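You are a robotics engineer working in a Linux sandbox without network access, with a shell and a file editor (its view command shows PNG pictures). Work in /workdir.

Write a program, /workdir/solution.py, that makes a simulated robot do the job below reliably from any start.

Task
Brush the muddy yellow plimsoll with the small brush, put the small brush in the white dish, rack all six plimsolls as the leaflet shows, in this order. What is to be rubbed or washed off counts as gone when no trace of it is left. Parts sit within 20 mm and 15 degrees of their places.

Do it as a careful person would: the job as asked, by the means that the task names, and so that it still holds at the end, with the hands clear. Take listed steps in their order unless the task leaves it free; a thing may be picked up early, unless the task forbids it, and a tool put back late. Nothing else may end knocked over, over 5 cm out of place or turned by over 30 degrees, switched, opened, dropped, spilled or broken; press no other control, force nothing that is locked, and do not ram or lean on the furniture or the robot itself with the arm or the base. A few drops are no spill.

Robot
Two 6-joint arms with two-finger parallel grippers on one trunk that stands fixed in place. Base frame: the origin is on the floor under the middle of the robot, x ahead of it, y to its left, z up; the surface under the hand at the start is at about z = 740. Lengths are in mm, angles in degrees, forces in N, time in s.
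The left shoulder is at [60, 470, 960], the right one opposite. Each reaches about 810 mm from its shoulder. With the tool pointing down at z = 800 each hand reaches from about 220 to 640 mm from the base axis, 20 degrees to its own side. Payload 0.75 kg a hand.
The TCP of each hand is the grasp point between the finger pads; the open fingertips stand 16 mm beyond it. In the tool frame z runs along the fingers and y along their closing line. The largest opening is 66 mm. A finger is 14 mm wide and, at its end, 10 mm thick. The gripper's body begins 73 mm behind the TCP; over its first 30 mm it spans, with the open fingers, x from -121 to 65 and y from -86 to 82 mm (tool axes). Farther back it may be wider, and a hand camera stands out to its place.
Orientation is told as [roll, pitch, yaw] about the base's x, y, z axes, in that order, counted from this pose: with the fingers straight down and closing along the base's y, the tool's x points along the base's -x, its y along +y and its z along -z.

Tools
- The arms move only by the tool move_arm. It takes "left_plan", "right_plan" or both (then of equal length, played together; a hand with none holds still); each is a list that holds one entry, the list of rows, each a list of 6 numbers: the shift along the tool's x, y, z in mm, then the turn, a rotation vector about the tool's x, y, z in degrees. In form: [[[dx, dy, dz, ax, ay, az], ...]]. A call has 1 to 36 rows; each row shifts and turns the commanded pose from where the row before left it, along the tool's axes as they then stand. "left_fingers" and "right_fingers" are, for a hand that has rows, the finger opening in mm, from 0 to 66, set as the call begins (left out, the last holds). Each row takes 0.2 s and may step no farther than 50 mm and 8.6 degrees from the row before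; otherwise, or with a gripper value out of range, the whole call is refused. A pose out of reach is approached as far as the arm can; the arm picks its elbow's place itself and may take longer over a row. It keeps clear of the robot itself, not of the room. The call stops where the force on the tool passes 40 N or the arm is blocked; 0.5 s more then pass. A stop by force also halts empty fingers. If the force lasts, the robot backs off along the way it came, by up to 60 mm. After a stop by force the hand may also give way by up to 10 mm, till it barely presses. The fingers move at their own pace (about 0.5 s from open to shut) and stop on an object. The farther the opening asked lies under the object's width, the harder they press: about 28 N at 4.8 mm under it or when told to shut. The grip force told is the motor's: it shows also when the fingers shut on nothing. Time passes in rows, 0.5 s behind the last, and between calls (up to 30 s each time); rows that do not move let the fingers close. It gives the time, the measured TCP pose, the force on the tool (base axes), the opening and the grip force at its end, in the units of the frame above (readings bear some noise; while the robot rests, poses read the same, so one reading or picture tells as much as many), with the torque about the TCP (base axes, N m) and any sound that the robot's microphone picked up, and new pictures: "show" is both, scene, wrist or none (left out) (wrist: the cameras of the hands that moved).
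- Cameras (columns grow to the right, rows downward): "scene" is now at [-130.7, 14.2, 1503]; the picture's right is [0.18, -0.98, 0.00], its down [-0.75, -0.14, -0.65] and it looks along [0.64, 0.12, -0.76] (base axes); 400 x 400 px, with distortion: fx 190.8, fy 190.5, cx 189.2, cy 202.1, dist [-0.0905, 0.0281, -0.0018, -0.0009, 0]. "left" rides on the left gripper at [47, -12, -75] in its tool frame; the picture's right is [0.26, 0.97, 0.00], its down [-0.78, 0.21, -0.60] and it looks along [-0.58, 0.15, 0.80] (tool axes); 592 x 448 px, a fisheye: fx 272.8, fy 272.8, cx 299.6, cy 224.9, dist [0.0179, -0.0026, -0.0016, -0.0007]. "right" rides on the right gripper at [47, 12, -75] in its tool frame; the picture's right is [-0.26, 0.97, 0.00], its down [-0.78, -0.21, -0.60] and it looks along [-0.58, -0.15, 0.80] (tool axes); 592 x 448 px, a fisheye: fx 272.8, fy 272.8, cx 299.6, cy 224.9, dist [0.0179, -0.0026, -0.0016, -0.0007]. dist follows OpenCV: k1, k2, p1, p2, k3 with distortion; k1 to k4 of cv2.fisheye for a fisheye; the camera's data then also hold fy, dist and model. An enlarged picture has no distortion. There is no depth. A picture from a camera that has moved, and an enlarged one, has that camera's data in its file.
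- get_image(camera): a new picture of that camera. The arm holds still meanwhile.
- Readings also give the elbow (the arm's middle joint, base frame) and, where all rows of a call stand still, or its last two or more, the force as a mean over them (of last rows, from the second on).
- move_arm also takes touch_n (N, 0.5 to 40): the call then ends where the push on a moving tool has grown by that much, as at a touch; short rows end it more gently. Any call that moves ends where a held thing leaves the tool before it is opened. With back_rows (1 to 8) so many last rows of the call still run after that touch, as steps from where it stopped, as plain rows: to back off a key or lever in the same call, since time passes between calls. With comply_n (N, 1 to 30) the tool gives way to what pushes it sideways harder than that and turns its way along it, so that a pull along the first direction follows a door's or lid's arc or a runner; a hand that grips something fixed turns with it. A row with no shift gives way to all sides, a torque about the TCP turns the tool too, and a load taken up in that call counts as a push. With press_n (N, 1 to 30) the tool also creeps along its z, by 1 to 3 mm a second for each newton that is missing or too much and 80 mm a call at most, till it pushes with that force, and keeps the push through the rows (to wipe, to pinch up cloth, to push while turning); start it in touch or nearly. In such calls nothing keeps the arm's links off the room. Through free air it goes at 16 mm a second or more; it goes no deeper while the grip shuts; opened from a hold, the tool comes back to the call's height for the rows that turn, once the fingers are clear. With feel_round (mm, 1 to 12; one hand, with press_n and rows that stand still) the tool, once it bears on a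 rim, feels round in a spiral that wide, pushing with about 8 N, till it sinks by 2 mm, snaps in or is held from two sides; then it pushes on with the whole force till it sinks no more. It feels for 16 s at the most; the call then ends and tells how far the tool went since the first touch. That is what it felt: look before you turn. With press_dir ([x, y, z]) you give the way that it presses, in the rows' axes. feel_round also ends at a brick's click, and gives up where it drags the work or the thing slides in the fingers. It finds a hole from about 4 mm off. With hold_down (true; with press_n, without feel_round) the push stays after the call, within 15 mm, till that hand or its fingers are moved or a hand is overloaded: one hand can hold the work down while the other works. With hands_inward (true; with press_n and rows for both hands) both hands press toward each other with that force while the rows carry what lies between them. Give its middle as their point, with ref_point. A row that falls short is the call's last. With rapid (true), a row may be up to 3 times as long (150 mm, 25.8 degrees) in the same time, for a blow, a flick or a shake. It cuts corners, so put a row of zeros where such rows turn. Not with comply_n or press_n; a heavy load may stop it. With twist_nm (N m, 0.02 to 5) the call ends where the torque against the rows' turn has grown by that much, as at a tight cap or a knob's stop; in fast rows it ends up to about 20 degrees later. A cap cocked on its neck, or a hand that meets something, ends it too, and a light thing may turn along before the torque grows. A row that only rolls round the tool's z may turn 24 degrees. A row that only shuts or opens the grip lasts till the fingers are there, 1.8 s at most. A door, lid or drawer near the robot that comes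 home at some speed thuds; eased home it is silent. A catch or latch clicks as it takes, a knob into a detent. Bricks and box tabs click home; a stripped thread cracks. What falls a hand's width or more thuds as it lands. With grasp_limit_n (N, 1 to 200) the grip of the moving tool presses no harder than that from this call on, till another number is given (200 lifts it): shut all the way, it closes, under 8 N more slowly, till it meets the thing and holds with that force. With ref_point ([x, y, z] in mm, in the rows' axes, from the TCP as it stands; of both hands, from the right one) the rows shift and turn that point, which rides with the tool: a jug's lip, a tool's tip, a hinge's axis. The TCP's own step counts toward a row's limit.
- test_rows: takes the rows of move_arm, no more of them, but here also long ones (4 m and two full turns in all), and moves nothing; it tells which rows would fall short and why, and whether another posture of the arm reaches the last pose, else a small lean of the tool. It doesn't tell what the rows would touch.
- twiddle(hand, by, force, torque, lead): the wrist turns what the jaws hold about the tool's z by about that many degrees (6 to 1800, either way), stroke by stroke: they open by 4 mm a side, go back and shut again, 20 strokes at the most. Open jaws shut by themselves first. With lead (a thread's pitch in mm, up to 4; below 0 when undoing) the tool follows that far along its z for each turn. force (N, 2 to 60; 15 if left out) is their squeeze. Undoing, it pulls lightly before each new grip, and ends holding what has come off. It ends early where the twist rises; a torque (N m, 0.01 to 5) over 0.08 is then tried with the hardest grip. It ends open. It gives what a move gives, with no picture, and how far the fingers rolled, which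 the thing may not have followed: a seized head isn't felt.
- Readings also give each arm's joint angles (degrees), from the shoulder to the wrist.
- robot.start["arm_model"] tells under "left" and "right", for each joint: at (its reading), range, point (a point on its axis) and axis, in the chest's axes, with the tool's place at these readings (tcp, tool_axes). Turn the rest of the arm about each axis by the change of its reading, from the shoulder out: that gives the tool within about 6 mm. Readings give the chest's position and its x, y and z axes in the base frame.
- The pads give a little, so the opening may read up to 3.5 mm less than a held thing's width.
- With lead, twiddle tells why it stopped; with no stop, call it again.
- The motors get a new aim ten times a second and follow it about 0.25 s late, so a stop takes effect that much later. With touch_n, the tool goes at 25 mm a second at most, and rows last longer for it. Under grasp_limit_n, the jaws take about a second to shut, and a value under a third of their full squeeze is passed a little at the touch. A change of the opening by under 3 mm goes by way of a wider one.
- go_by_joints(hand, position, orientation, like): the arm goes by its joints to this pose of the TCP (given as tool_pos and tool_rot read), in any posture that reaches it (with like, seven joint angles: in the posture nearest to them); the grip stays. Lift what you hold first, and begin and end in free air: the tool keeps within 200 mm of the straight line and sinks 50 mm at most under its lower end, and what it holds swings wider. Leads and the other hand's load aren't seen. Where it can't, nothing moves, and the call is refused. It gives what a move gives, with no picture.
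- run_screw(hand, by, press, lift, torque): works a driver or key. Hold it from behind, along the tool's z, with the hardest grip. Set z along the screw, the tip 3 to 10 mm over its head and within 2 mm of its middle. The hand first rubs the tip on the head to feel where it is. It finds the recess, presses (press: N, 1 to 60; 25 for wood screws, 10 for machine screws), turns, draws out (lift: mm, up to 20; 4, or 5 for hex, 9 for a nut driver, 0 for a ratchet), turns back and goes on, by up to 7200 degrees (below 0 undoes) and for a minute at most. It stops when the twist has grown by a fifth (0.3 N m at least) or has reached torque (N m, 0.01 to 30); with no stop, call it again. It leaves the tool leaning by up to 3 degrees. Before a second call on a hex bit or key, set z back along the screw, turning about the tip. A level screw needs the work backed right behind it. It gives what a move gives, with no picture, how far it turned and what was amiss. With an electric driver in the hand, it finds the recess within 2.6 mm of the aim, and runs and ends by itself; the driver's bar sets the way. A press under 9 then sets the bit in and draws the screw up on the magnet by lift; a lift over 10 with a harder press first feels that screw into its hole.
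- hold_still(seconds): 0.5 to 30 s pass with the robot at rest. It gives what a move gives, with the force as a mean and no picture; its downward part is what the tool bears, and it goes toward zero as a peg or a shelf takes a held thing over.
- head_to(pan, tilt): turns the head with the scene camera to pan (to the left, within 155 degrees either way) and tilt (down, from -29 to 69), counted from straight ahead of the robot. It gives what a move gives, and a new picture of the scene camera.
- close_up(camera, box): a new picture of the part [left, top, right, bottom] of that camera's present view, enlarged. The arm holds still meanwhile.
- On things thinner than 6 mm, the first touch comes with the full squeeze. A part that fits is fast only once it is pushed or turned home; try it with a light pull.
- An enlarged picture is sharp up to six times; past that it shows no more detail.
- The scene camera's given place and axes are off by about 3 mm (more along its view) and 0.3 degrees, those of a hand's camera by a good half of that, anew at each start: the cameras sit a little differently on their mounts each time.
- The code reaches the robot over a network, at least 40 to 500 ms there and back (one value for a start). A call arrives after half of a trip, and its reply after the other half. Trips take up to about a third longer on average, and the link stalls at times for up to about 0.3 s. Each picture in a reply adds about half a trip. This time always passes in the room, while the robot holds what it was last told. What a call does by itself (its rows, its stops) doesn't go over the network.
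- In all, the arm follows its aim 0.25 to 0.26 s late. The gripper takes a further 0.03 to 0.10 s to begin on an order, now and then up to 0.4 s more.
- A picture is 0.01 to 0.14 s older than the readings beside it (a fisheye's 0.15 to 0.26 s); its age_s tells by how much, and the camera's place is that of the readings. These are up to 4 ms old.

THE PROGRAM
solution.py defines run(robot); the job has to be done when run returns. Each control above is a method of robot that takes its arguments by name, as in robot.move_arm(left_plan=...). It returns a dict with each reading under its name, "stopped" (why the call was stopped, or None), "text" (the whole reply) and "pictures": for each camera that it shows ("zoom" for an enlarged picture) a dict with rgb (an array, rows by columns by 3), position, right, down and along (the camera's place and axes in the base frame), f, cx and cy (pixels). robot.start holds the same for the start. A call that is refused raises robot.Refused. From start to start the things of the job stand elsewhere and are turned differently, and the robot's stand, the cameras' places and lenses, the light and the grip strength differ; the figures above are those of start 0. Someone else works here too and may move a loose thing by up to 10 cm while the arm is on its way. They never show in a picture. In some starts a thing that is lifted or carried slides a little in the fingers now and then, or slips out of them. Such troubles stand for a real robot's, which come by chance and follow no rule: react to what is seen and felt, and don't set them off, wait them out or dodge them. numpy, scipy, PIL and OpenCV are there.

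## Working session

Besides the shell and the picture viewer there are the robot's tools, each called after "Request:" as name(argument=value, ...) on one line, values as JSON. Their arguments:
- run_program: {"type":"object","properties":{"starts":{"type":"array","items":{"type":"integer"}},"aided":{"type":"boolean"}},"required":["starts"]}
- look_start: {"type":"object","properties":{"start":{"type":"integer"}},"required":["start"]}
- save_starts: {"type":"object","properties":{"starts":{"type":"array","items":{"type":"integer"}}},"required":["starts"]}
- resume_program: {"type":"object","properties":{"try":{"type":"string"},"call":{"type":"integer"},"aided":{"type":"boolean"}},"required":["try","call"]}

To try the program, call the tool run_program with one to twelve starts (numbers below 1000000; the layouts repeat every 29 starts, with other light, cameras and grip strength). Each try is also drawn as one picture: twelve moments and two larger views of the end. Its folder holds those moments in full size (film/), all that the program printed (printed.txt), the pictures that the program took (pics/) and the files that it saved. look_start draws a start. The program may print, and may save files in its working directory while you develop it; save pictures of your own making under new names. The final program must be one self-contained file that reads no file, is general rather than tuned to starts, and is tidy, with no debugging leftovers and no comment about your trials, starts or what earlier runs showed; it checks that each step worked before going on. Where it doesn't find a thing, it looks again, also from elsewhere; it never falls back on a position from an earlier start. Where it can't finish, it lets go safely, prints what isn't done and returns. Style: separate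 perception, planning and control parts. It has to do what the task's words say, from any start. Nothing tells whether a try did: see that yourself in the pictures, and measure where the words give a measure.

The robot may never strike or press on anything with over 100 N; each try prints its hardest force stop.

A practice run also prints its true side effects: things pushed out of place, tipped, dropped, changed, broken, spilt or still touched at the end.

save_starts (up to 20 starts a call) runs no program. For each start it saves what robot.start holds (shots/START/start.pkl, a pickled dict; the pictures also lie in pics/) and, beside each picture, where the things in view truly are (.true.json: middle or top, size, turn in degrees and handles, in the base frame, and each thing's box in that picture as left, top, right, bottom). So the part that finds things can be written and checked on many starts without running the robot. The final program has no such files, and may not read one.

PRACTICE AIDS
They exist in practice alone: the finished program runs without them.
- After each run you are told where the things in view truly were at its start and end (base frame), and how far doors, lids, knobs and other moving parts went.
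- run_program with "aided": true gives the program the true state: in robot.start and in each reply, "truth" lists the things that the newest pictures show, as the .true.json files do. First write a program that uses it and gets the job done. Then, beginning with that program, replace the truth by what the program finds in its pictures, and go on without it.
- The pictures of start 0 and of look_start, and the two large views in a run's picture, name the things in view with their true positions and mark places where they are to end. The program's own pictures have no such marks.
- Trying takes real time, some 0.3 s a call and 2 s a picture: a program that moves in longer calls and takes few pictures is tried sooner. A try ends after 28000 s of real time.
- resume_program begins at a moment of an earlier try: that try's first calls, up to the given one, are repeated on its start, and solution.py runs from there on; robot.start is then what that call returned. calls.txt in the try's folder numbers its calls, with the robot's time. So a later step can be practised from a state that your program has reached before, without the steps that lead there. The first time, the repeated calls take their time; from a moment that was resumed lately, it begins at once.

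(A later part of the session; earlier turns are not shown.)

```bash
cd /workdir; cat src/p3_perception.py
```

```text
# =============================================================================
# Perception: pictures
# =============================================================================

TABLE_COLOUR = np.array([100.0, 79.0, 65.0])
TABLE_TOP = grid(np.arange(200, 600, 9), np.arange(-400, 620, 9), [TABLE_Z])


def ramp(value, low, high):
    return np.clip((value - low) / (high - low), 0, 1).astype(np.float32)


def tints_of(rgb, table):
    """How much each pixel looks like each material, from 0 to 1, with the table's colour as white balance."""
    gain = TABLE_COLOUR / (table + 1)
    gain = np.clip(gain / gain[1], 0.87, 1.15) * np.clip(gain[1], 0.8, 1.3)
    r, g, b = np.moveaxis((cv2.GaussianBlur(rgb.astype(np.float32), (0, 0), 0.7) + 1) * gain, -1, 0)
    value = np.maximum(np.maximum(r, g), b) + 25
    hue = (g - b) / np.maximum(r - b, 1)
    return {"red": ramp((r - np.maximum(g, b)) / value, 0.22, 0.58) * ramp(hue, 0.42, 0.3),
            "yellow": ramp((np.minimum(r, g) - b) / value, 0.15, 0.6),
            "blue": ramp((b - np.maximum(r, g)) / value, 0, 0.33),
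            "steel": ramp((g - r) / value, -0.13, 0.02) * ramp(g, 0, 110),
            "wood": ramp((r - b) / (value - 9), 0.345, 0.5) * ramp(abs(hue - 0.44), 0.24, 0.14),
            "white": ramp(np.minimum(np.minimum(r, g), b), 90, 160)}


def sample(image, pixels, outside=0):
    """An image's values at any array of pixel positions."""
    flat_pixels = pixels.reshape(-1, 2).astype(np.float32)
    padded = np.pad(flat_pixels, ((0, -len(flat_pixels) % 512 + 512), (0, 0))).reshape(-1, 512, 2)
    values = cv2.remap(image, padded, None, cv2.INTER_LINEAR, borderValue=outside)
    return values.reshape(-1, *image.shape[2:])[:len(flat_pixels)].reshape(pixels.shape[:-1] + image.shape[2:])


def pose_read(reply, hand):
    pose = shift(*reply[f"{hand}_tool_pos"])
    pose[:3, :3] = Rotation.from_euler("xyz", reply[f"{hand}_tool_rot"], degrees=True).as_matrix()
    return pose @ POINTING_DOWN


class Stance:
    """What the motors of one arm read."""

    def __init__(self, reply, hand):
        self.tool = pose_read(reply, hand)
        self.opening = float(reply[f"{hand}_gripper_width"])
        self.force = np.array(reply[f"{hand}_ft_force"], float)
        self.joints = np.delete(np.array(reply[f"{hand}_joint angles"], float), 2)
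        finer = joints_for(hand, self.tool)
        if finer is not None and abs(finer - self.joints).max() < 0.5:
            self.joints = finer
        self.remainder = inverse(tool_at(hand, self.joints)) @ self.tool


class View:
    """One picture, its lens, and how the arms stood when it was taken."""

    def __init__(self, camera, picture, stances):
        self.camera, self.rgb, self.stances = camera, picture["rgb"], dict(stances)
        self.pose = shift(*picture["position"])
        self.pose[:3, :3] = np.array([picture["right"], picture["down"], picture["along"]]).T
        self.focal = np.array([picture["f"], picture.get("fy", picture["f"])])
        self.centre = np.array([picture["cx"], picture["cy"]])
        self.fisheye = picture.get("model") == "fisheye"
        self.distortion = picture.get("dist")
        self.tints, self.covered = None, None

    def pixels(self, points):
        """Where points, told in the camera's frame, show in the picture."""
        xy, depth, k = points[..., :2], points[..., 2:], self.distortion
        if self.fisheye:
            off = np.linalg.norm(xy, axis=-1, keepdims=True) + 1e-9
            angle = np.arctan2(off, depth)
            return xy / off * angle * np.polyval([*k[3::-1], 1], angle ** 2) * self.focal + self.centre
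        xy = xy / np.maximum(depth, 1e-3)
        if k is not None:
            xy = xy * np.polyval([k[1], k[0], 1], (xy ** 2).sum(-1, keepdims=True))
        return xy * self.focal + self.centre

    def cover(self, parts):
        """Blank out the robot's own parts, given as (pose in the camera's frame, solid)."""
        mask = np.zeros(self.rgb.shape[:2], np.uint8)
        for pose, solid in parts:
            corners = carry(pose, solid.corners)
            points = np.vstack([corners, (corners[:, None] / 2 + corners / 2).reshape(-1, 3)])
            points = points[unit(points)[:, Z] > (0.0 if self.fisheye else 0.3)]
            if len(points) > 2:
                outline = cv2.convexHull(np.clip(self.pixels(points), -9000, 9000).astype(np.int32))
                cv2.fillConvexPoly(mask, outline, 1)
        if self.fisheye:
            rows, columns = np.indices(mask.shape)
            mask[np.hypot(columns - self.centre[X], rows - self.centre[Y]) > 1.06 * self.focal[X]] = 1
        self.covered = cv2.dilate(mask, np.ones((7, 7))).astype(np.float32)

    def find_edges(self, tint, points, outward, along, radius):
        """Seek the fall of a tint across expected edges: (in sight, found, pixels, directions)."""
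        at = self.pixels(points)
        tangent = unit(self.pixels(points + unit(along) / 2) - at)
        normal = tangent[:, ::-1] * (-1, 1)
        normal *= np.sign((normal * (self.pixels(points + unit(outward) / 2) - at)).sum(1))[:, None]
        steps = np.arange(-radius - 3, radius + 4)
        line = at[:, None] + normal[:, None] * steps[:, None]
        value, covered = sample(self.tints[tint], line), sample(self.covered, line, 1) > 0
        fall = (value[:, 1:-5] / 2 + value[:, 2:-4] - value[:, 4:-2] - value[:, 5:-1] / 2) / 1.5
        fall[covered[:, 1:-5] | covered[:, 5:-1]] = 0
        steps = steps[3:-3]
        best = np.clip(np.argmax(fall * (1 - 0.4 * (steps / radius) ** 2), 1), 1, len(steps) - 2)
        before, peak, after = (fall[np.arange(len(at)), best + k] for k in (-1, 0, 1))
        offset = steps[best] + np.clip((before - after) / 2 / np.minimum(before - 2 * peak + after, -1e-6), -1, 1)
        in_sight = ~covered[:, radius + 1:radius + 6].any(1)
        return in_sight, in_sight & (peak > 0.25), at + normal * offset[:, None], normal

    def score(self, marks, poses):
        """How well the picture bears out a shape's marks, for each of many poses in the camera's frame."""
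        total = 0
        for tint, weight, points in marks:
            placed = np.einsum("nij,mj->nmi", poses[:, :3, :3], points) + poses[:, None, :3, 3]
            total = total + weight * sample(self.tints[tint], self.pixels(placed)).mean(1)
        return total


# =============================================================================
# Perception: the model of the room
# =============================================================================

@dataclass
class Thing:
    name: str
    shape: object
    anchor: np.ndarray      # rough pose, in the base frame or, while held, in the tool's
    hand: str = None        # the hand that holds it
    loose: bool = False     # it has slid or swung so far that it may fall


@dataclass
class Fit:
    """The outcome of fitting the model to a picture."""
    values: np.ndarray
    spread: np.ndarray
    counts: dict            # per thing: outline points found, and expected in sight

    def share(self, name):
        found, expected = self.counts.get(name, (0, 0))
        return found / max(expected, 1)

    def shows(self, name, least=0.55, points=22):
        return self.counts.get(name, (0, 0))[0] >= points and self.share(name) > least

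    def lacks(self, name):
        return self.counts.get(name, (0, 0))[1] >= 40 and self.share(name) < 0.4


class World:
    """A Kalman filter over the things' poses, the scene camera's mount and the arms' errors.

    An arm has 18 values: joint offsets, the pose of its shoulder and of its camera's mount.
    """

    ARM_SPREAD = [1, 0.7, 0.7, 3, 3, 2] + [9, 6, 4, 0.5, 0.5, 0.5] + [1.7, 1.7, 1.5, 0.2, 0.2, 0.2]
    SCENE_SPREAD = [3, 3, 5, 0.35, 0.35, 0.35]
    JITTER = [0.5, 0.5, 0.5, 0.12, 0.12, 0.12]
    UNKNOWN, FOUND, LET_GO = [15, 15, 0.4, 0.3, 0.3, 12], [4, 4, 0.6, 0.5, 0.5, 4], [4, 4, 2, 1, 1, 4]
    IN_HAND, NUDGED, SHOVED = [5, 1.5, 5, 3, 8, 3], [2.5, 2.5, 0, 0, 0, 2.5], [7, 7, 0, 0, 0, 6]
    DRIFT, SLIDE, LYING = [0.3, 0.3, 0, 0, 0, 0.3], [2, 0.3, 2, 0.7, 4, 0.7], [0, 0, 2, 4, 4, 0]

    def __init__(self):
        self.values, self.spread = np.zeros(0), np.zeros((0, 0))
        self.slots, self.things, self.stances = {}, {}, {}
        self.ground, self.mounts, self.last_seen = None, {}, {}
        self.reset("jitter", self.JITTER)
        self.reset("scene", self.SCENE_SPREAD)
        for hand in HANDS:
            self.reset(hand, self.ARM_SPREAD)

    def reset(self, name, spread):
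        if name not in self.slots:
            self.slots[name] = np.arange(len(spread)) + len(self.values)
            self.values, self.spread = np.pad(self.values, (0, len(spread))), np.pad(self.spread, (0, len(spread)))
        slot = self.slots[name]
        self.values[slot] = self.spread[slot] = self.spread[:, slot] = 0
        self.spread[slot, slot] = np.square(spread)

    def put(self, name, shape, anchor, spread, hand=None):
        self.things[name] = Thing(name, shape, anchor, hand)
        self.reset(name, np.maximum(spread, self.LYING) if isinstance(shape, Tipped) else spread)

    def note_ground(self):
        """The table, which stands square to the robot, is known to reach as far as things stand on it."""
        corners = np.vstack([carry(pose, solid.corners) for pose, solid in self.solids(self.things)])
        self.ground = box(*np.c_[corners.min(0), corners.max(0)][:2], (0, 2 * TABLE_Z))

    @contextmanager
    def supposing(self, name, pose):
        """Let a thing stand elsewhere for a moment, to plan ahead."""
        thing, values = self.things[name], self.values.copy()
        self.things[name], self.values[self.slots[name]] = Thing(name, thing.shape, pose), 0
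        try:
            yield
        finally:
            self.things[name], self.values = thing, values

    def loosen(self, name, spread):
        """The thing may have moved by about so much."""
        self.spread[self.slots[name], self.slots[name]] += np.square(spread)

    def forget(self, name):
        self.last_seen[name] = self.pose(name)[:3, 3]
        del self.things[name]

    def held_by(self, hand):
        return next((name for name, thing in self.things.items() if thing.hand == hand), None)

    # ---- poses

    def shoulder_error(self, hand, values):
        return nudge(SHOULDER[hand], values[self.slots[hand]][6:12]) @ inverse(SHOULDER[hand])

    def tool_for(self, hand, joints, values=None):
        """Where the tool truly is when the joints read so."""
        values = self.values if values is None else values
        return self.shoulder_error(hand, values) @ tool_at(hand, joints + values[self.slots[hand]][:6])

    def joints_for(self, hand, tool):
        """What the joints have to read for the tool to be truly there, or None."""
        joints = joints_for(hand, inverse(self.shoulder_error(hand, self.values)) @ tool)
        return None if joints is None else joints - self.values[self.slots[hand]][:6]

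    def tool(self, hand, stances=None, values=None):
        stance = (stances or self.stances)[hand]
        return self.tool_for(hand, stance.joints, values) @ stance.remainder

    def grip(self, name, values=None):
        """A thing's pose in its parent frame: the tool's while held, else the base's."""
        return nudge(self.things[name].anchor, (self.values if values is None else values)[self.slots[name]])

    def pose(self, name, stances=None, values=None):
        hand, pose = self.things[name].hand, self.grip(name, values)
        return self.tool(hand, stances, values) @ pose if hand else pose

    def camera(self, view, values=None):
        values = self.values if values is None else values
        pose = view.pose
        if view.camera in HANDS:
            mount = inverse(view.stances[view.camera].tool) @ pose
            pose = self.tool(view.camera, view.stances, values) @ nudge(mount, values[self.slots[view.camera]][12:])
        else:
            pose = pose @ nudge(np.eye(4), values[self.slots["scene"]])
        return nudge(pose, values[self.slots["jitter"]])

    def solids(self, names, stances=None, values=None):
        poses = {name: self.pose(name, stances, values) for name in names}
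        return [(poses[name], solid) for name in names for solid in self.things[name].shape.solids]

    def arm_solids(self, hand, stances=None):
        stance, tool = (stances or self.stances)[hand], self.tool(hand, stances)
        return (finger_solids(tool, stance.opening) + [(tool, solid) for solid in HAND_BODY]
                + [(link, ARM_LINK) for link in arm_frames(hand, stance.joints)[:2]])

    def view(self, camera, picture):
        view = View(camera, picture, self.stances)
        self.reset("jitter", self.JITTER)
        parts = []
        for hand in HANDS:
            solids = self.arm_solids(hand)
            parts += solids[:len(FINGERS)] if hand == camera else solids
        to_camera = inverse(self.camera(view))
        view.cover([(to_camera @ pose, solid) for pose, solid in parts])
        view.tints = tints_of(view.rgb, self.table_colour(view))
        return view

    def unhidden(self, view, points, names):
        """Those of the points that none of the named things hides from the camera."""
        eye = self.camera(view)[:3, 3]
        for pose, solid in self.solids(names, view.stances):
            points = points[~solid.hides(carry(inverse(pose), eye), carry(inverse(pose), points))]
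        return points

    def table_colour(self, view):
        """The colour of the bare table in a picture."""
        camera = self.camera(view)
        points = TABLE_TOP[(TABLE_TOP - camera[:3, 3]) @ camera[:3, Z] > 0]
        points = points[sample(view.covered, view.pixels(carry(inverse(camera), points)), 1) == 0]
        points = self.unhidden(view, points[::len(points) // 600 + 1], self.things)
        if len(points) < 12:
            return TABLE_COLOUR
        return np.median(sample(view.rgb, view.pixels(carry(inverse(camera), points))), axis=0)

    # ---- fitting

    def seen_from(self, view, names, values):
        to_camera = inverse(self.camera(view, values))
        return np.array([to_camera @ self.pose(name, view.stances, values) for name in names])

    def match(self, view, name, values, radius, solids):
        """A thing's outline points with the edges found for them, and how many should be in sight."""
        local = self.seen_from(view, [name], values)[0]
        pose, eye = self.pose(name, view.stances, values), self.camera(view, values)[:3, 3]
        rows, expected = [], 0
        for tint, points, outward, along in self.things[name].shape.edges(inverse(local)[:3, 3]):
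            in_sight, found, pixels, normals = view.find_edges(
                tint, carry(local, points), outward @ local[:3, :3].T, along @ local[:3, :3].T, radius)
            placed = carry(pose, points)
            for back, solid in solids:
                if in_sight.any():
                    in_sight[in_sight] = ~solid.hides(carry(back, eye), carry(back, placed[in_sight]), 1.5)
            rows.append(np.c_[points, pixels, normals][found & in_sight])
            expected += int(in_sight.sum())
        return np.vstack(rows), expected

    def fit(self, view, names, radii, start=None):
        """Fit the cameras' errors and the named things to the picture's edges; changes nothing."""
        values = self.values.copy() if start is None else start
        prior = np.linalg.inv(self.spread)
        arms = {view.camera} | {self.things[name].hand for name in names} - {None}
        free = np.concatenate([self.slots[key] for key in ("jitter", *arms, *names)])
        for radius in radii:
            solids = {name: [(inverse(pose), solid) for pose, solid in self.solids([name], view.stances, values)]
                      for name in self.things}
            matches = [self.match(view, name, values, radius,
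                                  [s for key in solids if key != name for s in solids[key]]) for name in names]
            rows = np.vstack([found for found, _ in matches])
            owner = np.repeat(np.arange(len(names)), [len(found) for found, _ in matches])
            points, pixels, normals = np.c_[rows[:, :3], np.ones(len(rows))], rows[:, 3:5], rows[:, 5:]
            poses = self.seen_from(view, names, values)
            changes = np.array([self.seen_from(view, names, values + 0.01 * (np.arange(len(values)) == k)) - poses
                                for k in free]) / 0.01
            local = np.einsum("nij,nj->ni", poses[owner, :3], points)
            at = view.pixels(local)
            slope = np.stack([((view.pixels(local + 0.01 * e) - at) * normals).sum(1) / 0.01 for e in np.eye(3)], 1)
            jacobian = np.zeros((len(rows), len(values)))
            jacobian[:, free] = np.einsum("ni,knij,nj->nk", slope, changes[:, owner, :3], points)
            grain = np.hypot(1.0, 0.6 * view.focal[X] / np.linalg.norm(local, axis=1))
            misses, step = ((at - pixels) * normals).sum(1), np.zeros(len(values))
            for _ in range(4):
                left = misses + jacobian @ step
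                weight = 1 / (1 + (left / (grain * radius / 4)) ** 2) / (2.5 * grain) ** 2
                information = prior + jacobian.T @ (jacobian * weight[:, None])
                step = -np.linalg.solve(information, jacobian.T @ (weight * misses) + prior @ (values - self.values))
            values = values + step
        good = abs(misses + jacobian @ step) < 1.3 * grain
        counts = {name: (int(good[owner == k].sum()), matches[k][1]) for k, name in enumerate(names)}
        return Fit(values, np.linalg.inv(information), counts)

    def accept(self, fit):
        self.values, self.spread = fit.values, (fit.spread + fit.spread.T) / 2

    def observe(self, view, radii=(10, 7, 5, 4), start=None):
        """Take in a picture; things that it does not bear out are left as they were."""
        for name, thing in self.things.items():
            if thing.shape is not RACK:
                self.loosen(name, self.SLIDE if thing.hand else self.DRIFT)
        first = self.fit(view, list(self.things), radii, start)
        sound = [name for name in self.things if first.share(name) > 0.45]
        if sound:
            values = first.values.copy()
            for name in set(self.things) - set(sound):
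                values[self.slots[name]] = self.values[self.slots[name]]
            second = self.fit(view, sound, radii[-2:], values)
            if sum(second.counts[name][0] for name in sound) >= 40:
                self.accept(second)
            first.counts.update(second.counts)
        return first

    def calibrate(self, view):
        """Take in a hand's picture while its camera may still be degrees off; tells if that worked."""
        names = [name for name, thing in self.things.items() if thing.shape is not LEAFLET]
        camera, angles = self.camera(view), np.arange(-10, 10.1, 1.25)
        turns = [np.r_[0, 0, 0, camera[:3, :3] @ (a, b, c)] for a in angles for b in angles for c in (-4, 0, 4)]
        to_camera = np.array([inverse(nudge(camera, step)) for step in turns])
        scores = sum(view.score(self.things[name].shape.marks, to_camera @ self.pose(name, view.stances))
                     for name in names)
        start = self.values.copy()
        start[self.slots["jitter"]] = turns[np.argmax(scores)]
        trial = self.fit(view, names, (18, 14, 10, 7, 5, 4), start)
        found, expected = np.sum(list(trial.counts.values()), axis=0)
        if found < 150 or found < 0.55 * expected:
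            return False
        self.observe(view, (5, 4), trial.values)
        return True

    # ---- searching

    def guesses(self, view, name, shape, level, count=5):
        """The likeliest poses of a shape in the free room on a level."""
        tint, anchor = shape.anchor
        camera = self.camera(view)
        to_camera = inverse(camera)
        xs, ys = np.meshgrid(np.arange(120, 1000, 6.0), np.arange(-700, 850, 6.0))
        spots = np.c_[xs.ravel(), ys.ravel(), np.full(xs.size, level + anchor[Z])]
        strength = sample(cv2.dilate(view.tints[tint], np.ones((3, 3))), view.pixels(carry(to_camera, spots)))
        spots = spots[(strength > 0.45) & (unit(camera[:3, 3] - spots)[:, Z] > 0.4)]
        spots = self.unhidden(view, spots, self.others(name))
        spots = spots[::len(spots) // 2000 + 1]
        poses, scores = [], []
        for yaw in shape.yaws if len(spots) else ():
            turned = np.tile(turn(Z, yaw), (len(spots), 1, 1))
            turned[:, :3, 3] += spots - carry(turn(Z, yaw), anchor)
            poses.append(turned)
            scores.append(view.score(shape.marks, to_camera @ turned))
        if not poses:
            return []
        poses, scores, best = np.concatenate(poses), np.concatenate(scores), []
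        for _ in range(12 * count):
            pose = poses[np.argmax(scores)]
            if len(best) == count or scores.max() < 0.15:
                break
            free = self.vacant(name, shape, pose, 12)
            best += [pose] * free
            near = np.linalg.norm(poses[:, :3, 3] - pose[:3, 3], axis=1) < (25 if free else 10)
            alike = poses[:, :3, X] @ pose[:3, X]
            scores[near & ((abs(alike) if isinstance(shape, Slab) else alike) > 0.5)] = 0
        return best

    def try_at(self, view, name, shape, pose, spread=UNKNOWN, hand=None):
        """The pose that a thing settles to from a guess, and its Fit; changes nothing."""
        saved = self.values.copy(), self.spread.copy(), dict(self.slots), dict(self.things)
        self.put(name, shape, pose, spread, hand)
        fit = self.fit(view, [name], (14, 10, 7, 5, 4))
        pose = self.grip(name, fit.values)
        self.values, self.spread, self.slots, self.things = saved
        return pose, fit

    def others(self, name):
        """The known things that a thing can't share its room with."""
        return [key for key in self.things if key != name and {key, name} != {"brush", "dish"}]

    def over_rack(self, pose):
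        return "rack" in self.things and (
            abs((inverse(self.pose("rack")) @ pose)[:2, 3]) < (RACK.HALF_DEPTH + 10, RACK.HALF_WIDTH + 10)).all()

    def vacant(self, name, shape, pose, overlap):
        """Whether a thing can rest there: not in mid-air, and not where another known thing is."""
        if pose[Z, 3] > TABLE_Z + RACK.TOP / 2 + 10 and not self.over_rack(pose):
            return False
        points = carry(pose, np.vstack([np.vstack([solid.middle, solid.corners]) for solid in shape.solids]))
        return all(solid.distance(carry(inverse(place), points)).min() > -overlap
                   for place, solid in self.solids(self.others(name)))

    def rests(self, name):
        """(shape, level) for each way in which a thing may lie; one that has been lost may have tipped over."""
        if name not in TIPPED:
            return [(SHAPES[name], TABLE_Z)]
        shapes = [SHAPES[name]] + (TIPPED[name] if name in self.last_seen else [])
        return list(itertools.product(shapes, (TABLE_Z, TABLE_Z + RACK.TOP)))

    def search(self, view, name, least):
        """Seek a thing all over a picture; enters it if that share of its outline is borne out."""
        to_camera, found = inverse(self.camera(view)), []
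        for shape, level in self.rests(name):
            for guess in self.guesses(view, name, shape, level):
                pose, fit = self.try_at(view, name, shape, guess)
                if fit.shows(name, least, 32) and self.vacant(name, shape, pose, 7):
                    found.append((fit.share(name) + view.score(shape.marks, to_camera @ [pose])[0] / 3, shape, pose))
        if found:
            self.put(name, *max(found, key=lambda entry: entry[0])[1:], self.FOUND)
            self.accept(self.fit(view, [name], (5, 4)))
        return bool(found)

    def search_near(self, view, name, least):
        """Seek a thing that has slid or swung between the fingers, or has been shoved along the table."""
        thing, grip, best = self.things[name], self.grip(name), None
        if thing.hand:
            moves = grid(np.arange(-30, 31, 6), (-6, 0, 6, 12), np.arange(-84, 85, 7))
            poses = np.array([shift(x, 0, z) @ turn(Y, swing) @ grip for x, z, swing in moves])
            parent, spread = self.tool(thing.hand), self.IN_HAND
        else:
            moves = grid(np.arange(-42, 43, 6), np.arange(-42, 43, 6), np.arange(-40, 41, 8))
            poses = np.array([shift(x, y) @ grip @ turn(Z, yaw) for x, y, yaw in moves])
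            parent, spread = np.eye(4), self.FOUND
        scores = view.score(thing.shape.marks, inverse(self.camera(view)) @ parent @ poses)
        for _ in range(6):
            k = np.argmax(scores)
            scores[np.linalg.norm(moves - moves[k], axis=1) < 13] = -np.inf
            pose, fit = self.try_at(view, name, thing.shape, poses[k], spread, thing.hand)
            if fit.shows(name, least):
                best, least = pose, fit.share(name)
        if best is not None:
            self.put(name, thing.shape, best, spread, thing.hand)
        return best is not None

    def follow(self, view, name):
        """Take in a picture, and seek a thing round about if it fits poorly where it was thought to be."""
        fit = self.observe(view)
        if fit.share(name) < 0.74 and self.search_near(view, name, max(fit.share(name) + 0.13, 0.62)):
            fit = self.observe(view)
        return fit

    # ---- mud

    def mud(self, view, name):
        """How blotchy a shoe's white toe cap is, beyond smooth shading: 1 can just be told from clean."""
        shoe = self.things[name].shape
        x, y = np.meshgrid(np.arange(52, 72, 0.25), np.arange(-22, 22, 0.25))
        points = np.stack([x, y, griddata(shoe.toe[:, :2], shoe.toe[:, Z], (x, y), fill_value=13)], -1)
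        toe = sample(view.rgb[..., 1], view.pixels(carry(self.seen_from(view, [name], self.values)[0], points)))
        cap = (x > 58) & (np.hypot(x - 54, y + 3 * shoe.side) < 13)
        light, x, y = np.log(cv2.GaussianBlur(toe.astype(np.float32), (0, 0), 2.5) + 4)[cap], x[cap] - 60, y[cap]
        shading = np.c_[np.ones_like(x), x, y, x * x, x * y, y * y]
        return np.std(light - shading @ np.linalg.lstsq(shading, light, rcond=None)[0]) / 0.022
```

```bash
cd /workdir; cat dev/debug.py; cat dev/e0.py; ls runs/032_start32 | head -30; cat runs/032_start32/calls.txt | sed -n 1,5p; grep -n "stopped" runs/032_start32/calls.txt | head -20
```

```text
# ---- development only
import pickle, time, builtins
_logfile = []
def print(*a):
    if not _logfile: _logfile.append(open('log.txt', 'w'))
    builtins.print(*a, file=_logfile[0], flush=True)
    if str(a[0]).startswith(('The job', 'Not done')): builtins.print(*a)
def overlay(world, view, scale=2, names=None):
    im = cv2.resize(view.rgb, None, fx=scale, fy=scale)
    m = cv2.resize(view.covered, None, fx=scale, fy=scale) > 0.5
    im[m] = im[m] * 0.7 + np.array([0, 0, 60])
    for name in names or world.things:
        local = world.seen_from(view, [name], world.values)[0]
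        for tint, p, o, a in world.things[name].shape.edges(inverse(local)[:3, 3]):
            q = carry(local, p)
            for uv in view.pixels(q[unit(q)[:, 2] > 0.2]):
                cv2.circle(im, tuple(np.clip(np.round((uv + .5) * scale - .5), -999, 9999).astype(int)), 1, (0, 255, 0), -1)
    return im

np.set_printoptions(precision=1, suppress=True, linewidth=200)
class Spy:
    """Wraps the robot: logs calls."""
    def __init__(self, robot):
        self.robot, self.start, self.Refused, self.log, self.truth = robot, robot.start, robot.Refused, [], {}
    def __getattr__(self, name):
        def call(**k):
            r = getattr(self.robot, name)(**k)
            self.n = len(self.log) + 1
            self.log.append((name, k, r))
            for t in r.get('truth', []) or []:
                if 'centre' in t: self.truth[t['name'].replace('muddy', 'left')] = t
            if name == 'move_arm':
                h = 'left' if 'left_plan' in k else 'right'
                print(f"  #{self.n} t{r['t']:.0f} {h} rows {len(k[h+'_plan'][0])} pos {r[h+'_tool_pos']} F {r[h+'_ft_force']} w {r[h+'_gripper_width']} g {r[h+'_grasp_force']}", r['stopped'] or '', *[l for l in r['text'].splitlines() if 'sound' in l or 'reach' in l])
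            return r
        return call
def dump(world, view, tag):
    state = dict(values=world.values, spread=world.spread, slots=world.slots, things={n: (t.anchor, t.hand) for n, t in world.things.items()},
                 stances={h: s.__dict__ for h, s in world.stances.items()})
    if view is not None:
        state['view'] = {k: v for k, v in view.__dict__.items() if k not in ('tints', 'rgb', 'covered', 'stances')}
        state['view_stances'] = {h: s.__dict__ for h, s in view.stances.items()}
        state['rgb'] = cv2.imencode('.jpg', view.rgb, [cv2.IMWRITE_JPEG_QUALITY, 97])[1]
        state['covered'] = cv2.imencode('.png', view.covered.astype(np.uint8))[1]
    pickle.dump(state, open(tag + '.pkl', 'wb'))
_obs = World.observe
_count = [0]
def _observe(self, view, *a, **k):
    fit = _obs(self, view, *a, **k)
    _count[0] += 1
    print(f"  obs {_count[0]} {view.camera}", ' '.join(f"{''.join(w[0] for w in n.split()) if ' ' in n else n}:{a}/{b}" for n, (a, b) in fit.counts.items() if b > 10),
          *[f"grip {step_between(t.anchor, self.grip(n))}" for n, t in self.things.items() if t.hand])
    cv2.imwrite(f'obs{_count[0]:03d}.jpg', overlay(self, view, 1)[:, :, ::-1])
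    dump(self, view, f'obs{_count[0]:03d}')
    return fit
World.observe = _observe
_follow = Motion.follow
def _fo(self, hand, path, *a, **k):
    _follow(self, hand, path, *a, **k)
    s = self.world.stances[hand]; arm = self.arms[hand]
    with np.printoptions(precision=2):
        print('     miss', (tool_at(hand, s.joints) - tool_at(hand, path[-1]))[:3, 3].round(1), 'q', s.joints.round(), 'run', arm.run.round(1), 'lag', arm.aimed - s.joints)
Motion.follow = _fo
LAGS = []
_learn = Arm.learn
def _le(self, stance):
    LAGS.append((self.hand, stance.joints, self.run.copy(), self.aimed - stance.joints, self.opening)); pickle.dump(LAGS, open('lags.pkl', 'wb'))
    _learn(self, stance)
Arm.learn = _le
def rectify(world, view, name, scale=8):
    """The toe of a shoe seen from straight above."""
    shape = world.things[name].shape
    P = shape.surface(8, 14, 200, 200)[0].reshape(-1, 3)
    from scipy.interpolate import griddata
    xs, ys = np.meshgrid(np.arange(20, 78, 1 / scale), np.arange(29, -29, -1 / scale))
    z = griddata(P[::7, :2], P[::7, 2], (xs, ys), fill_value=12)
    return sample(view.rgb, view.pixels(carry(world.seen_from(view, [name], world.values)[0], np.stack([xs, ys, z], -1))))

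def short(n): return ''.join(w[0] for w in n.split()) if ' ' in n else n
def desc(p): return f"({p[0,3]:.0f},{p[1,3]:.0f},{p[2,3]-740:.0f} y{yaw_of(p):.0f} t{tilt_of(p):.0f})"
def wrap(cls, name, before=None, after=None):
    orig = getattr(cls, name)
    def f(self, *a, **k):
        t0 = time.process_time()
        if before: before(self, *a, **k)
        r = orig(self, *a, **k)
        if after: after(self, r, time.process_time() - t0, *a, **k)
        return r
    setattr(cls, name, f)
wrap(Planner, 'next_leg', after=lambda s, l, t, n, g: print(f"LEG {short(n)} from {desc(s.world.pose(n))} {l.hand} cost {l.cost:.1f} final {l.final} to {desc(l.place.where(s.world))} grasp x {l.grasp[0,3]:.0f} axis {l.grasp[:3,2]} [{t:.0f}s]" if l.hand else "LEG none"))
wrap(PushPlanner, 'plan', after=lambda s, p, t: print("PUSH", p and f"{p.hand} open {p.opening} {p.start[:3,3]} -> {p.end[:3,3]} axis {p.start[:3,2].round(2)} from {desc(s.chart.frame @ flat(0,0,0,np.degrees(s.state[2])))} expect {desc(p.outcome)} [{t:.0f}s]"))
wrap(Handling, 'push', after=lambda s, r, t, n, p: print("PUSHED to", n in s.world.things and desc(s.world.pose(n))))
wrap(Handling, 'place', after=lambda s, r, t, h, n, p: print("PLACED", short(n), step_between(p.where(s.world), s.world.pose(n))))
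wrap(Job, 'take_stock', after=lambda s, r, t: print("STOCK", *[short(n) + desc(s.world.pose(n)) for n in s.world.things]))
_toes = []
def _mud(s, r, t, v, n):
    print(f"MUD {r:.2f} {short(n)} {v.camera} at {desc(s.pose(n))}")
    _toes.append(rectify(s, v, n)); cv2.imwrite('toe.png', np.hstack(_toes)[:, :, ::-1])
wrap(World, 'mud', after=_mud)
def _srch(s, r, t, v, n, *a):
    _count[1] += 1
    print(f"  search {_count[1]} {v.camera} {short(n)}", desc(s.pose(n)) if r else 'none', f'[{t:.1f}s]')
    if not r: dump(s, v, f'srch{_count[1]:03d}')
_count.append(0)
wrap(World, 'search', after=_srch)
wrap(World, 'search_near', after=lambda s, r, t, v, n, l: print(f"NEAR obs{_count[0]} {short(n)} least {l:.2f} {r} {desc(s.pose(n))} [{t:.1f}s]"))
_run = run
def run(robot):
    t0 = time.process_time()
    _run(Spy(robot))
    print('CPU', time.process_time() - t0)
wrap(Planner, 'brushing_stop', after=lambda s, r, t, n: print("STOP", r and desc(r.where(s.world)), f'[{t:.0f}s]'))
wrap(Handling, 'scrub', before=lambda s, h, p, d: print(f"SCRUB {h} depth {d} bearing {yaw_of(p.pose):.0f} contact {p.contact} hold {inverse(s.world.grip('brush'))[0,3]:.0f}"))
wrap(Planner, 'righting_leg', after=lambda s, l, t, n: print(f"RIGHT {short(n)} roll {s.world.things[n].shape.roll} from {desc(s.world.pose(n))} {l.hand} cost {l.cost:.1f} to {desc(l.place.where(s.world))} grasp x {l.grasp[0,3]:.0f} axis {l.grasp[:3,2]} [{t:.0f}s]" if l.hand else "RIGHT none"))

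calls.txt
film
film.png
lags.pkl
log.txt
obs001.jpg
obs001.pkl
obs002.jpg
obs002.pkl
obs003.jpg
obs003.pkl
obs004.jpg
obs004.pkl
obs005.jpg
obs005.pkl
obs006.jpg
obs006.pkl
obs007.jpg
obs007.pkl
obs008.jpg
obs008.pkl
obs009.jpg
obs009.pkl
obs010.jpg
obs010.pkl
obs011.jpg
obs011.pkl
obs012.jpg
obs012.pkl
obs013.jpg
1 1.0 s go_by_joints
2 2.1 s go_by_joints
3 5.5 s move_arm
4 11.3 s move_arm
5 11.7 s close_up
```

```bash
cd /workdir; grep -nE "^PUSH|^trouble|^  #" runs/032_start32/log.txt | sed -n '45,175p' | cut -c1-190
```

```text
112:  #56 t204 left rows 4 pos [418.2, 41.6, 841.5] F [-0.3, -0.3, -4.2] w 66.0 g 0.1 
113:  #57 t206 left rows 1 pos [418.4, 41.4, 842.0] F [0.0, -0.8, -4.5] w 66.0 g 0.0 
115:  #58 t214 left rows 23 pos [428.8, 97.9, 960.8] F [2.3, -2.1, -3.5] w 66.0 g 0.0 
117:  #59 t215 left rows 1 pos [428.9, 97.8, 961.3] F [2.2, -1.1, -3.6] w 66.0 g 0.0 
120:PUSHED to (489,38,-0 y36 t0)
121:PUSH left open 57 [416.8  57.3 771.9] -> [416.9  24.3 771.9] axis [ 0.2 -0.3 -0.9] from (489,38,0 y36 t0) expect (494,30,0 y49 t0) [15s]
122:  #60 t245 left rows 22 pos [416.9, 49.7, 844.8] F [6.2, -6.8, -3.4] w 56.9 g 0.1 
124:  #61 t246 left rows 1 pos [416.8, 49.7, 844.9] F [5.7, -7.0, -3.4] w 56.9 g 0.0 
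126:  #62 t249 left rows 7 pos [415.5, 50.7, 828.4] F [1.4, -0.8, 3.9] w 56.9 g 0.0 
128:  #63 t250 left rows 1 pos [415.4, 50.8, 828.1] F [1.6, -0.1, 3.2] w 56.9 g 0.1 
130:  #64 t255 left rows 16 pos [412.8, 49.1, 771.6] F [1.3, 0.0, 3.6] w 56.9 g 0.1 
132:  #65 t258 left rows 12 pos [413.6, 16.8, 772.3] F [-3.1, 5.5, 2.9] w 56.9 g 0.0 
134:  #66 t261 left rows 8 pos [415.6, 21.0, 771.9] F [7.1, -11.2, -4.8] w 56.9 g 0.1 
136:  #67 t264 left rows 10 pos [417.0, 22.4, 841.3] F [0.1, -0.5, -6.6] w 56.9 g 0.1 
138:  #68 t266 left rows 4 pos [417.9, 22.1, 843.4] F [0.2, 1.0, -4.7] w 65.7 g 0.1 
139:  #69 t267 left rows 1 pos [418.1, 21.9, 843.9] F [-0.2, 0.8, -4.3] w 65.7 g 0.1 
141:  #70 t274 left rows 23 pos [432.9, 89.1, 958.4] F [-4.6, 4.2, -2.4] w 65.7 g 0.1 
143:  #71 t275 left rows 1 pos [432.9, 89.1, 958.5] F [-3.5, 3.1, -1.1] w 65.7 g 0.1 
146:PUSHED to (494,27,-0 y48 t0)
147:PUSH left open 20 [468.  59. 777.] -> [468.1  14.  777. ] axis [ 0.  -0.3 -1. ] from (494,27,0 y48 t0) expect (510,8,0 y54 t0) [15s]
148:  #72 t305 left rows 11 pos [466.0, 55.6, 842.7] F [-3.0, 1.9, 2.5] w 19.6 g 0.0 
150:  #73 t306 left rows 1 pos [466.0, 55.6, 842.5] F [-3.4, 2.0, 2.5] w 19.6 g 0.0 
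152:  #74 t309 left rows 5 pos [468.5, 54.9, 832.3] F [2.1, -1.9, 3.1] w 19.6 g 0.1 
154:  #75 t310 left rows 1 pos [468.4, 55.1, 831.9] F [1.2, -0.6, 2.9] w 19.6 g 0.1 
156:  #76 t315 left rows 16 pos [469.9, 53.9, 781.0] F [-0.6, 0.7, 10.1] w 19.5 g 0.0 
158:  #77 t317 left rows 6 pos [470.3, 53.6, 781.0] F [-9.8, 11.6, 10.3] w 19.3 g 0.0 
160:  #78 t319 left rows 14 pos [473.1, 44.2, 781.2] F [11.4, -10.2, 1.1] w 22.9 g 0.4 stopped in row 7 (left hand): the force on the tool passed its limit at 40 N (the readings are from aft
161:trouble: the left arm stopped: stopped in row 7 (left hand): the force on the tool passed its limit at 40 N (the readings are from after the stop); the commanded pose is now the measured
162:  #79 t322 left rows 11 pos [471.2, 42.5, 793.7] F [12.3, -11.9, -4.3] w 20.5 g 0.0 
164:  #80 t326 left rows 11 pos [471.5, 42.0, 873.5] F [0.7, -0.2, -5.0] w 20.5 g 0.0 
166:  #82 t333 left rows 26 pos [243.6, 600.8, 1088.2] F [4.9, 2.5, 3.0] w 66.0 g 0.0 
177:PUSH left open 20 [468.5  50.1 777. ] -> [468.6  17.1 777. ] axis [ 0.  -0.3 -1. ] from (501,18,0 y47 t0) expect (509,8,0 y52 t0) [15s]
178:  #91 t371 left rows 26 pos [466.7, 46.9, 839.5] F [-9.8, 8.8, -0.1] w 19.3 g 0.1 
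180:  #92 t372 left rows 1 pos [466.9, 46.7, 839.5] F [-8.9, 8.4, 1.2] w 19.3 g 0.2 
182:  #93 t375 left rows 6 pos [467.6, 46.1, 828.1] F [2.3, -1.8, 3.1] w 19.3 g 0.1 
184:  #94 t376 left rows 1 pos [467.5, 46.2, 827.7] F [1.9, -0.7, 2.6] w 19.3 g 0.0 
186:  #95 t381 left rows 16 pos [466.7, 45.0, 771.6] F [3.9, -3.9, 1.0] w 19.3 g 0.0 
188:  #96 t384 left rows 12 pos [467.3, 13.1, 773.8] F [-12.4, 13.1, 2.2] w 19.3 g 0.1 
190:  #97 t387 left rows 8 pos [467.4, 19.5, 770.9] F [13.7, -12.9, -4.5] w 19.6 g 0.0 
192:  #98 t390 left rows 10 pos [469.2, 20.3, 837.9] F [2.6, -4.6, -3.7] w 19.6 g 0.0 
194:  #99 t392 left rows 4 pos [469.7, 19.8, 841.9] F [-1.2, 1.2, -5.1] w 65.3 g 0.0 
195:  #100 t393 left rows 1 pos [469.9, 19.7, 842.4] F [-1.7, 0.5, -4.2] w 65.3 g 0.0 
197:PUSHED to (508,4,-0 y57 t0)
198:PUSH right open 57 [452.  -54.4 771.6] -> [490.9 -70.4 771.6] axis [ 0.2  0.3 -0.9] from (508,4,0 y57 t0) expect (526,-1,0 y83 t0) [19s]
199:  #101 t427 left rows 27 pos [243.0, 598.5, 1085.2] F [4.9, 2.3, 2.8] w 65.3 g 0.0 
201:  #102 t434 right rows 29 pos [451.0, -56.6, 841.0] F [-6.6, -8.0, 1.5] w 57.0 g 0.0 
203:  #103 t435 right rows 1 pos [451.2, -56.4, 841.1] F [-7.2, -7.2, 1.9] w 57.0 g 0.1 
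205:  #104 t438 right rows 6 pos [448.8, -57.7, 824.8] F [1.2, 2.1, 3.0] w 57.0 g 0.0 
207:  #105 t439 right rows 1 pos [448.6, -57.9, 824.4] F [1.3, 1.8, 2.4] w 57.0 g 0.1 
209:  #106 t444 right rows 17 pos [452.3, -54.6, 777.5] F [-8.4, -10.1, 12.8] w 56.4 g 0.0 
211:  #107 t446 right rows 6 pos [452.7, -54.2, 777.4] F [-10.8, -11.8, 16.4] w 55.9 g 0.1 
213:  #108 t449 right rows 14 pos [457.1, -54.2, 777.4] F [1.3, -0.9, 7.4] w 57.2 g 0.0 stopped in row 9 (right hand): the force on the tool passed its limit at 40 N (the readings are from a
214:trouble: the right arm stopped: stopped in row 9 (right hand): the force on the tool passed its limit at 40 N (the readings are from after the stop); the commanded pose is now the measur
215:  #109 t452 right rows 10 pos [458.5, -55.8, 788.1] F [9.8, 10.6, -5.1] w 54.9 g 0.0 
217:  #110 t455 right rows 11 pos [461.8, -54.3, 870.0] F [1.5, 1.2, -6.2] w 54.9 g 0.1 
219:  #112 t463 right rows 29 pos [244.7, -560.8, 1082.1] F [4.4, -1.3, 2.3] w 66.0 g 0.0 
230:PUSH right open 57 [422.4 -25.5 777.9] -> [483.4 -50.6 777.9] axis [-0.   0.5 -0.9] from (508,5,0 y56 t0) expect (534,2,0 y93 t0) [18s]
231:  #121 t501 right rows 25 pos [417.4, -28.3, 839.4] F [-7.1, -6.9, 2.0] w 57.1 g 0.0 
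233:  #122 t502 right rows 1 pos [417.5, -28.1, 839.5] F [-7.0, -6.8, 2.8] w 57.1 g 0.1 
235:  #123 t505 right rows 5 pos [420.2, -24.5, 832.1] F [-4.2, -4.0, 3.0] w 57.1 g 0.0 
237:  #124 t506 right rows 1 pos [420.2, -24.4, 832.0] F [-3.8, -3.6, 2.9] w 57.1 g 0.2 
239:  #125 t510 right rows 18 pos [419.3, -27.0, 816.2] F [-2.8, -3.9, 6.2] w 55.7 g 0.0 stopped in row 12 (right hand): the force on the tool passed its limit at 46 N (the readings are from
240:trouble: the right arm stopped: stopped in row 12 (right hand): the force on the tool passed its limit at 46 N (the readings are from after the stop); the commanded pose is now the measu
241:  #126 t514 right rows 11 pos [422.6, -24.5, 897.1] F [0.3, 0.4, -4.7] w 53.0 g 0.1 
243:  #128 t520 right rows 24 pos [247.0, -559.3, 1082.6] F [4.5, -1.9, 1.9] w 65.8 g 0.1 
254:PUSH right open 57 [454.6 -51.3 773.1] -> [499.  -69.5 773.1] axis [ 0.2  0.3 -0.9] from (508,5,0 y56 t0) expect (528,-0,0 y83 t0) [17s]
255:  #137 t558 right rows 25 pos [453.6, -51.8, 837.4] F [-6.9, -7.6, 1.6] w 56.9 g 0.0 
257:  #138 t560 right rows 1 pos [453.8, -51.6, 837.6] F [-7.4, -7.4, 1.6] w 56.9 g 0.0 
259:  #139 t562 right rows 6 pos [453.6, -49.2, 829.3] F [1.4, 1.6, 3.1] w 56.9 g 0.2 
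261:  #140 t564 right rows 6 pos [450.5, -54.2, 821.8] F [9.5, 9.4, -4.2] w 56.9 g 0.1 
263:  #141 t566 right rows 1 pos [450.4, -54.3, 821.9] F [9.2, 9.0, -3.5] w 56.9 g 0.0 
265:  #142 t570 right rows 18 pos [455.0, -52.7, 811.9] F [-2.8, -3.6, 3.6] w 57.4 g 0.0 stopped in row 13 (right hand): the force on the tool passed its limit at 48 N (the readings are from
266:trouble: the right arm stopped: stopped in row 13 (right hand): the force on the tool passed its limit at 48 N (the readings are from after the stop); the commanded pose is now the measu
267:  #143 t573 right rows 11 pos [454.7, -52.8, 887.5] F [1.0, 0.7, -5.3] w 55.4 g 0.1 
269:  #145 t580 right rows 24 pos [247.7, -559.4, 1083.5] F [5.5, -2.3, 3.0] w 66.0 g 0.1 
280:PUSH right open 57 [448.7 -51.5 771.6] -> [493.1 -69.7 771.6] axis [ 0.2  0.3 -0.9] from (509,5,0 y56 t0) expect (528,-0,0 y83 t0) [19s]
281:  #154 t621 right rows 29 pos [451.4, -56.2, 838.7] F [-7.8, -8.2, 1.6] w 57.0 g 0.1 
283:  #155 t622 right rows 1 pos [451.6, -56.0, 838.8] F [-7.1, -7.2, 1.1] w 57.0 g 0.1 
285:  #156 t626 right rows 6 pos [449.1, -54.2, 826.5] F [-0.9, 0.2, 3.2] w 57.0 g 0.0 
287:  #157 t626 right rows 1 pos [448.9, -54.2, 826.2] F [-0.4, 0.4, 3.0] w 57.0 g 0.1 
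289:  #158 t630 right rows 16 pos [448.9, -54.2, 811.6] F [-2.0, -3.2, 3.7] w 57.8 g 0.0 stopped in row 10 (right hand): the force on the tool passed its limit at 42 N (the readings are from
290:trouble: the right arm stopped: stopped in row 10 (right hand): the force on the tool passed its limit at 42 N (the readings are from after the stop); the commanded pose is now the measu
291:  #159 t633 right rows 11 pos [448.4, -53.2, 887.9] F [1.0, 1.1, -5.2] w 54.7 g 0.1 
293:  #161 t641 right rows 29 pos [246.9, -557.0, 1087.0] F [5.5, -2.6, 4.1] w 65.8 g 0.1 
304:PUSH right open 20 [452.5 -33.5 768.5] -> [496.9 -51.8 768.5] axis [ 0.2  0.3 -0.9] from (508,5,0 y56 t0) expect (527,-0,0 y84 t0) [20s]
305:  #170 t683 right rows 25 pos [451.0, -37.8, 835.0] F [-4.1, -4.7, 1.8] w 20.0 g 0.0 
307:  #171 t684 right rows 1 pos [451.1, -37.7, 835.1] F [-4.4, -4.7, 1.7] w 20.0 g 0.1 
309:  #172 t687 right rows 6 pos [450.8, -37.0, 822.1] F [1.8, 2.1, 3.9] w 20.0 g 0.0 
311:  #173 t688 right rows 1 pos [450.6, -37.2, 821.7] F [1.8, 0.7, 3.5] w 20.0 g 0.2 
313:  #174 t691 right rows 16 pos [450.9, -37.3, 816.1] F [-0.6, -2.2, 6.1] w 19.9 g 0.0 stopped in row 8 (right hand): the force on the tool passed its limit at 51 N (the readings are from 
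314:trouble: the right arm stopped: stopped in row 8 (right hand): the force on the tool passed its limit at 51 N (the readings are from after the stop); the commanded pose is now the measur
315:  #175 t694 right rows 11 pos [451.4, -35.4, 891.2] F [-0.1, -0.1, -5.8] w 17.0 g 0.0 
317:  #177 t701 right rows 24 pos [248.3, -557.4, 1081.8] F [5.3, -2.8, 3.5] w 65.9 g 0.0 
328:PUSH right open 20 [450.8 -33.4 766.6] -> [492.4 -50.5 766.6] axis [-0.   0.3 -1. ] from (509,5,0 y56 t0) expect (529,-1,0 y83 t0) [20s]
329:  #186 t744 right rows 29 pos [449.5, -35.7, 834.0] F [-6.5, -8.8, 1.6] w 20.1 g 0.1 
331:  #187 t745 right rows 1 pos [449.6, -35.6, 834.0] F [-7.7, -8.0, 1.8] w 20.1 g 0.1 
333:  #188 t748 right rows 6 pos [450.5, -35.4, 820.9] F [2.8, 2.4, 3.2] w 20.1 g 0.1 
335:  #189 t749 right rows 1 pos [450.3, -35.6, 820.5] F [2.5, 2.0, 3.2] w 20.1 g 0.1 
337:  #190 t753 right rows 16 pos [451.4, -35.7, 815.8] F [-7.1, -7.2, -1.0] w 20.8 g 0.0 stopped in row 10 (right hand): the force on the tool passed its limit at 54 N (the readings are fro
338:trouble: the right arm stopped: stopped in row 10 (right hand): the force on the tool passed its limit at 54 N (the readings are from after the stop); the commanded pose is now the measu
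339:  #191 t756 right rows 11 pos [452.0, -34.4, 890.3] F [0.0, 0.7, -5.2] w 17.6 g 0.0 
341:  #193 t764 right rows 29 pos [247.1, -561.3, 1081.7] F [6.0, -1.9, 3.5] w 65.9 g 0.1 
352:PUSH right open 57 [446.6 -51.4 771.4] -> [476.6 -51.3 771.4] axis [-0.   0.3 -1. ] from (508,5,0 y56 t0) expect (517,2,0 y67 t0) [19s]
353:  #202 t805 right rows 29 pos [446.3, -52.4, 838.9] F [-9.8, -9.1, 0.7] w 56.9 g 0.1 
355:  #203 t806 right rows 1 pos [446.4, -52.3, 839.0] F [-8.2, -9.1, 0.3] w 56.9 g 0.0 
357:  #204 t809 right rows 6 pos [446.2, -52.3, 828.8] F [2.3, 2.4, 2.5] w 56.9 g 0.0 
359:  #205 t811 right rows 5 pos [444.9, -54.2, 826.5] F [1.5, 0.9, 2.0] w 56.9 g 0.0 
361:  #206 t812 right rows 1 pos [444.7, -54.4, 826.1] F [-0.9, 1.1, 2.8] w 56.9 g 0.1 
363:  #207 t816 right rows 16 pos [448.5, -53.7, 810.4] F [-5.5, -7.3, 2.8] w 57.6 g 0.1 stopped in row 12 (right hand): the force on the tool passed its limit at 51 N (the readings are from
364:trouble: the right arm stopped: stopped in row 12 (right hand): the force on the tool passed its limit at 51 N (the readings are from after the stop); the commanded pose is now the measu
365:  #208 t823 right rows 29 pos [239.1, -558.0, 1080.4] F [5.3, -2.0, 2.8] w 54.6 g 0.0 
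```

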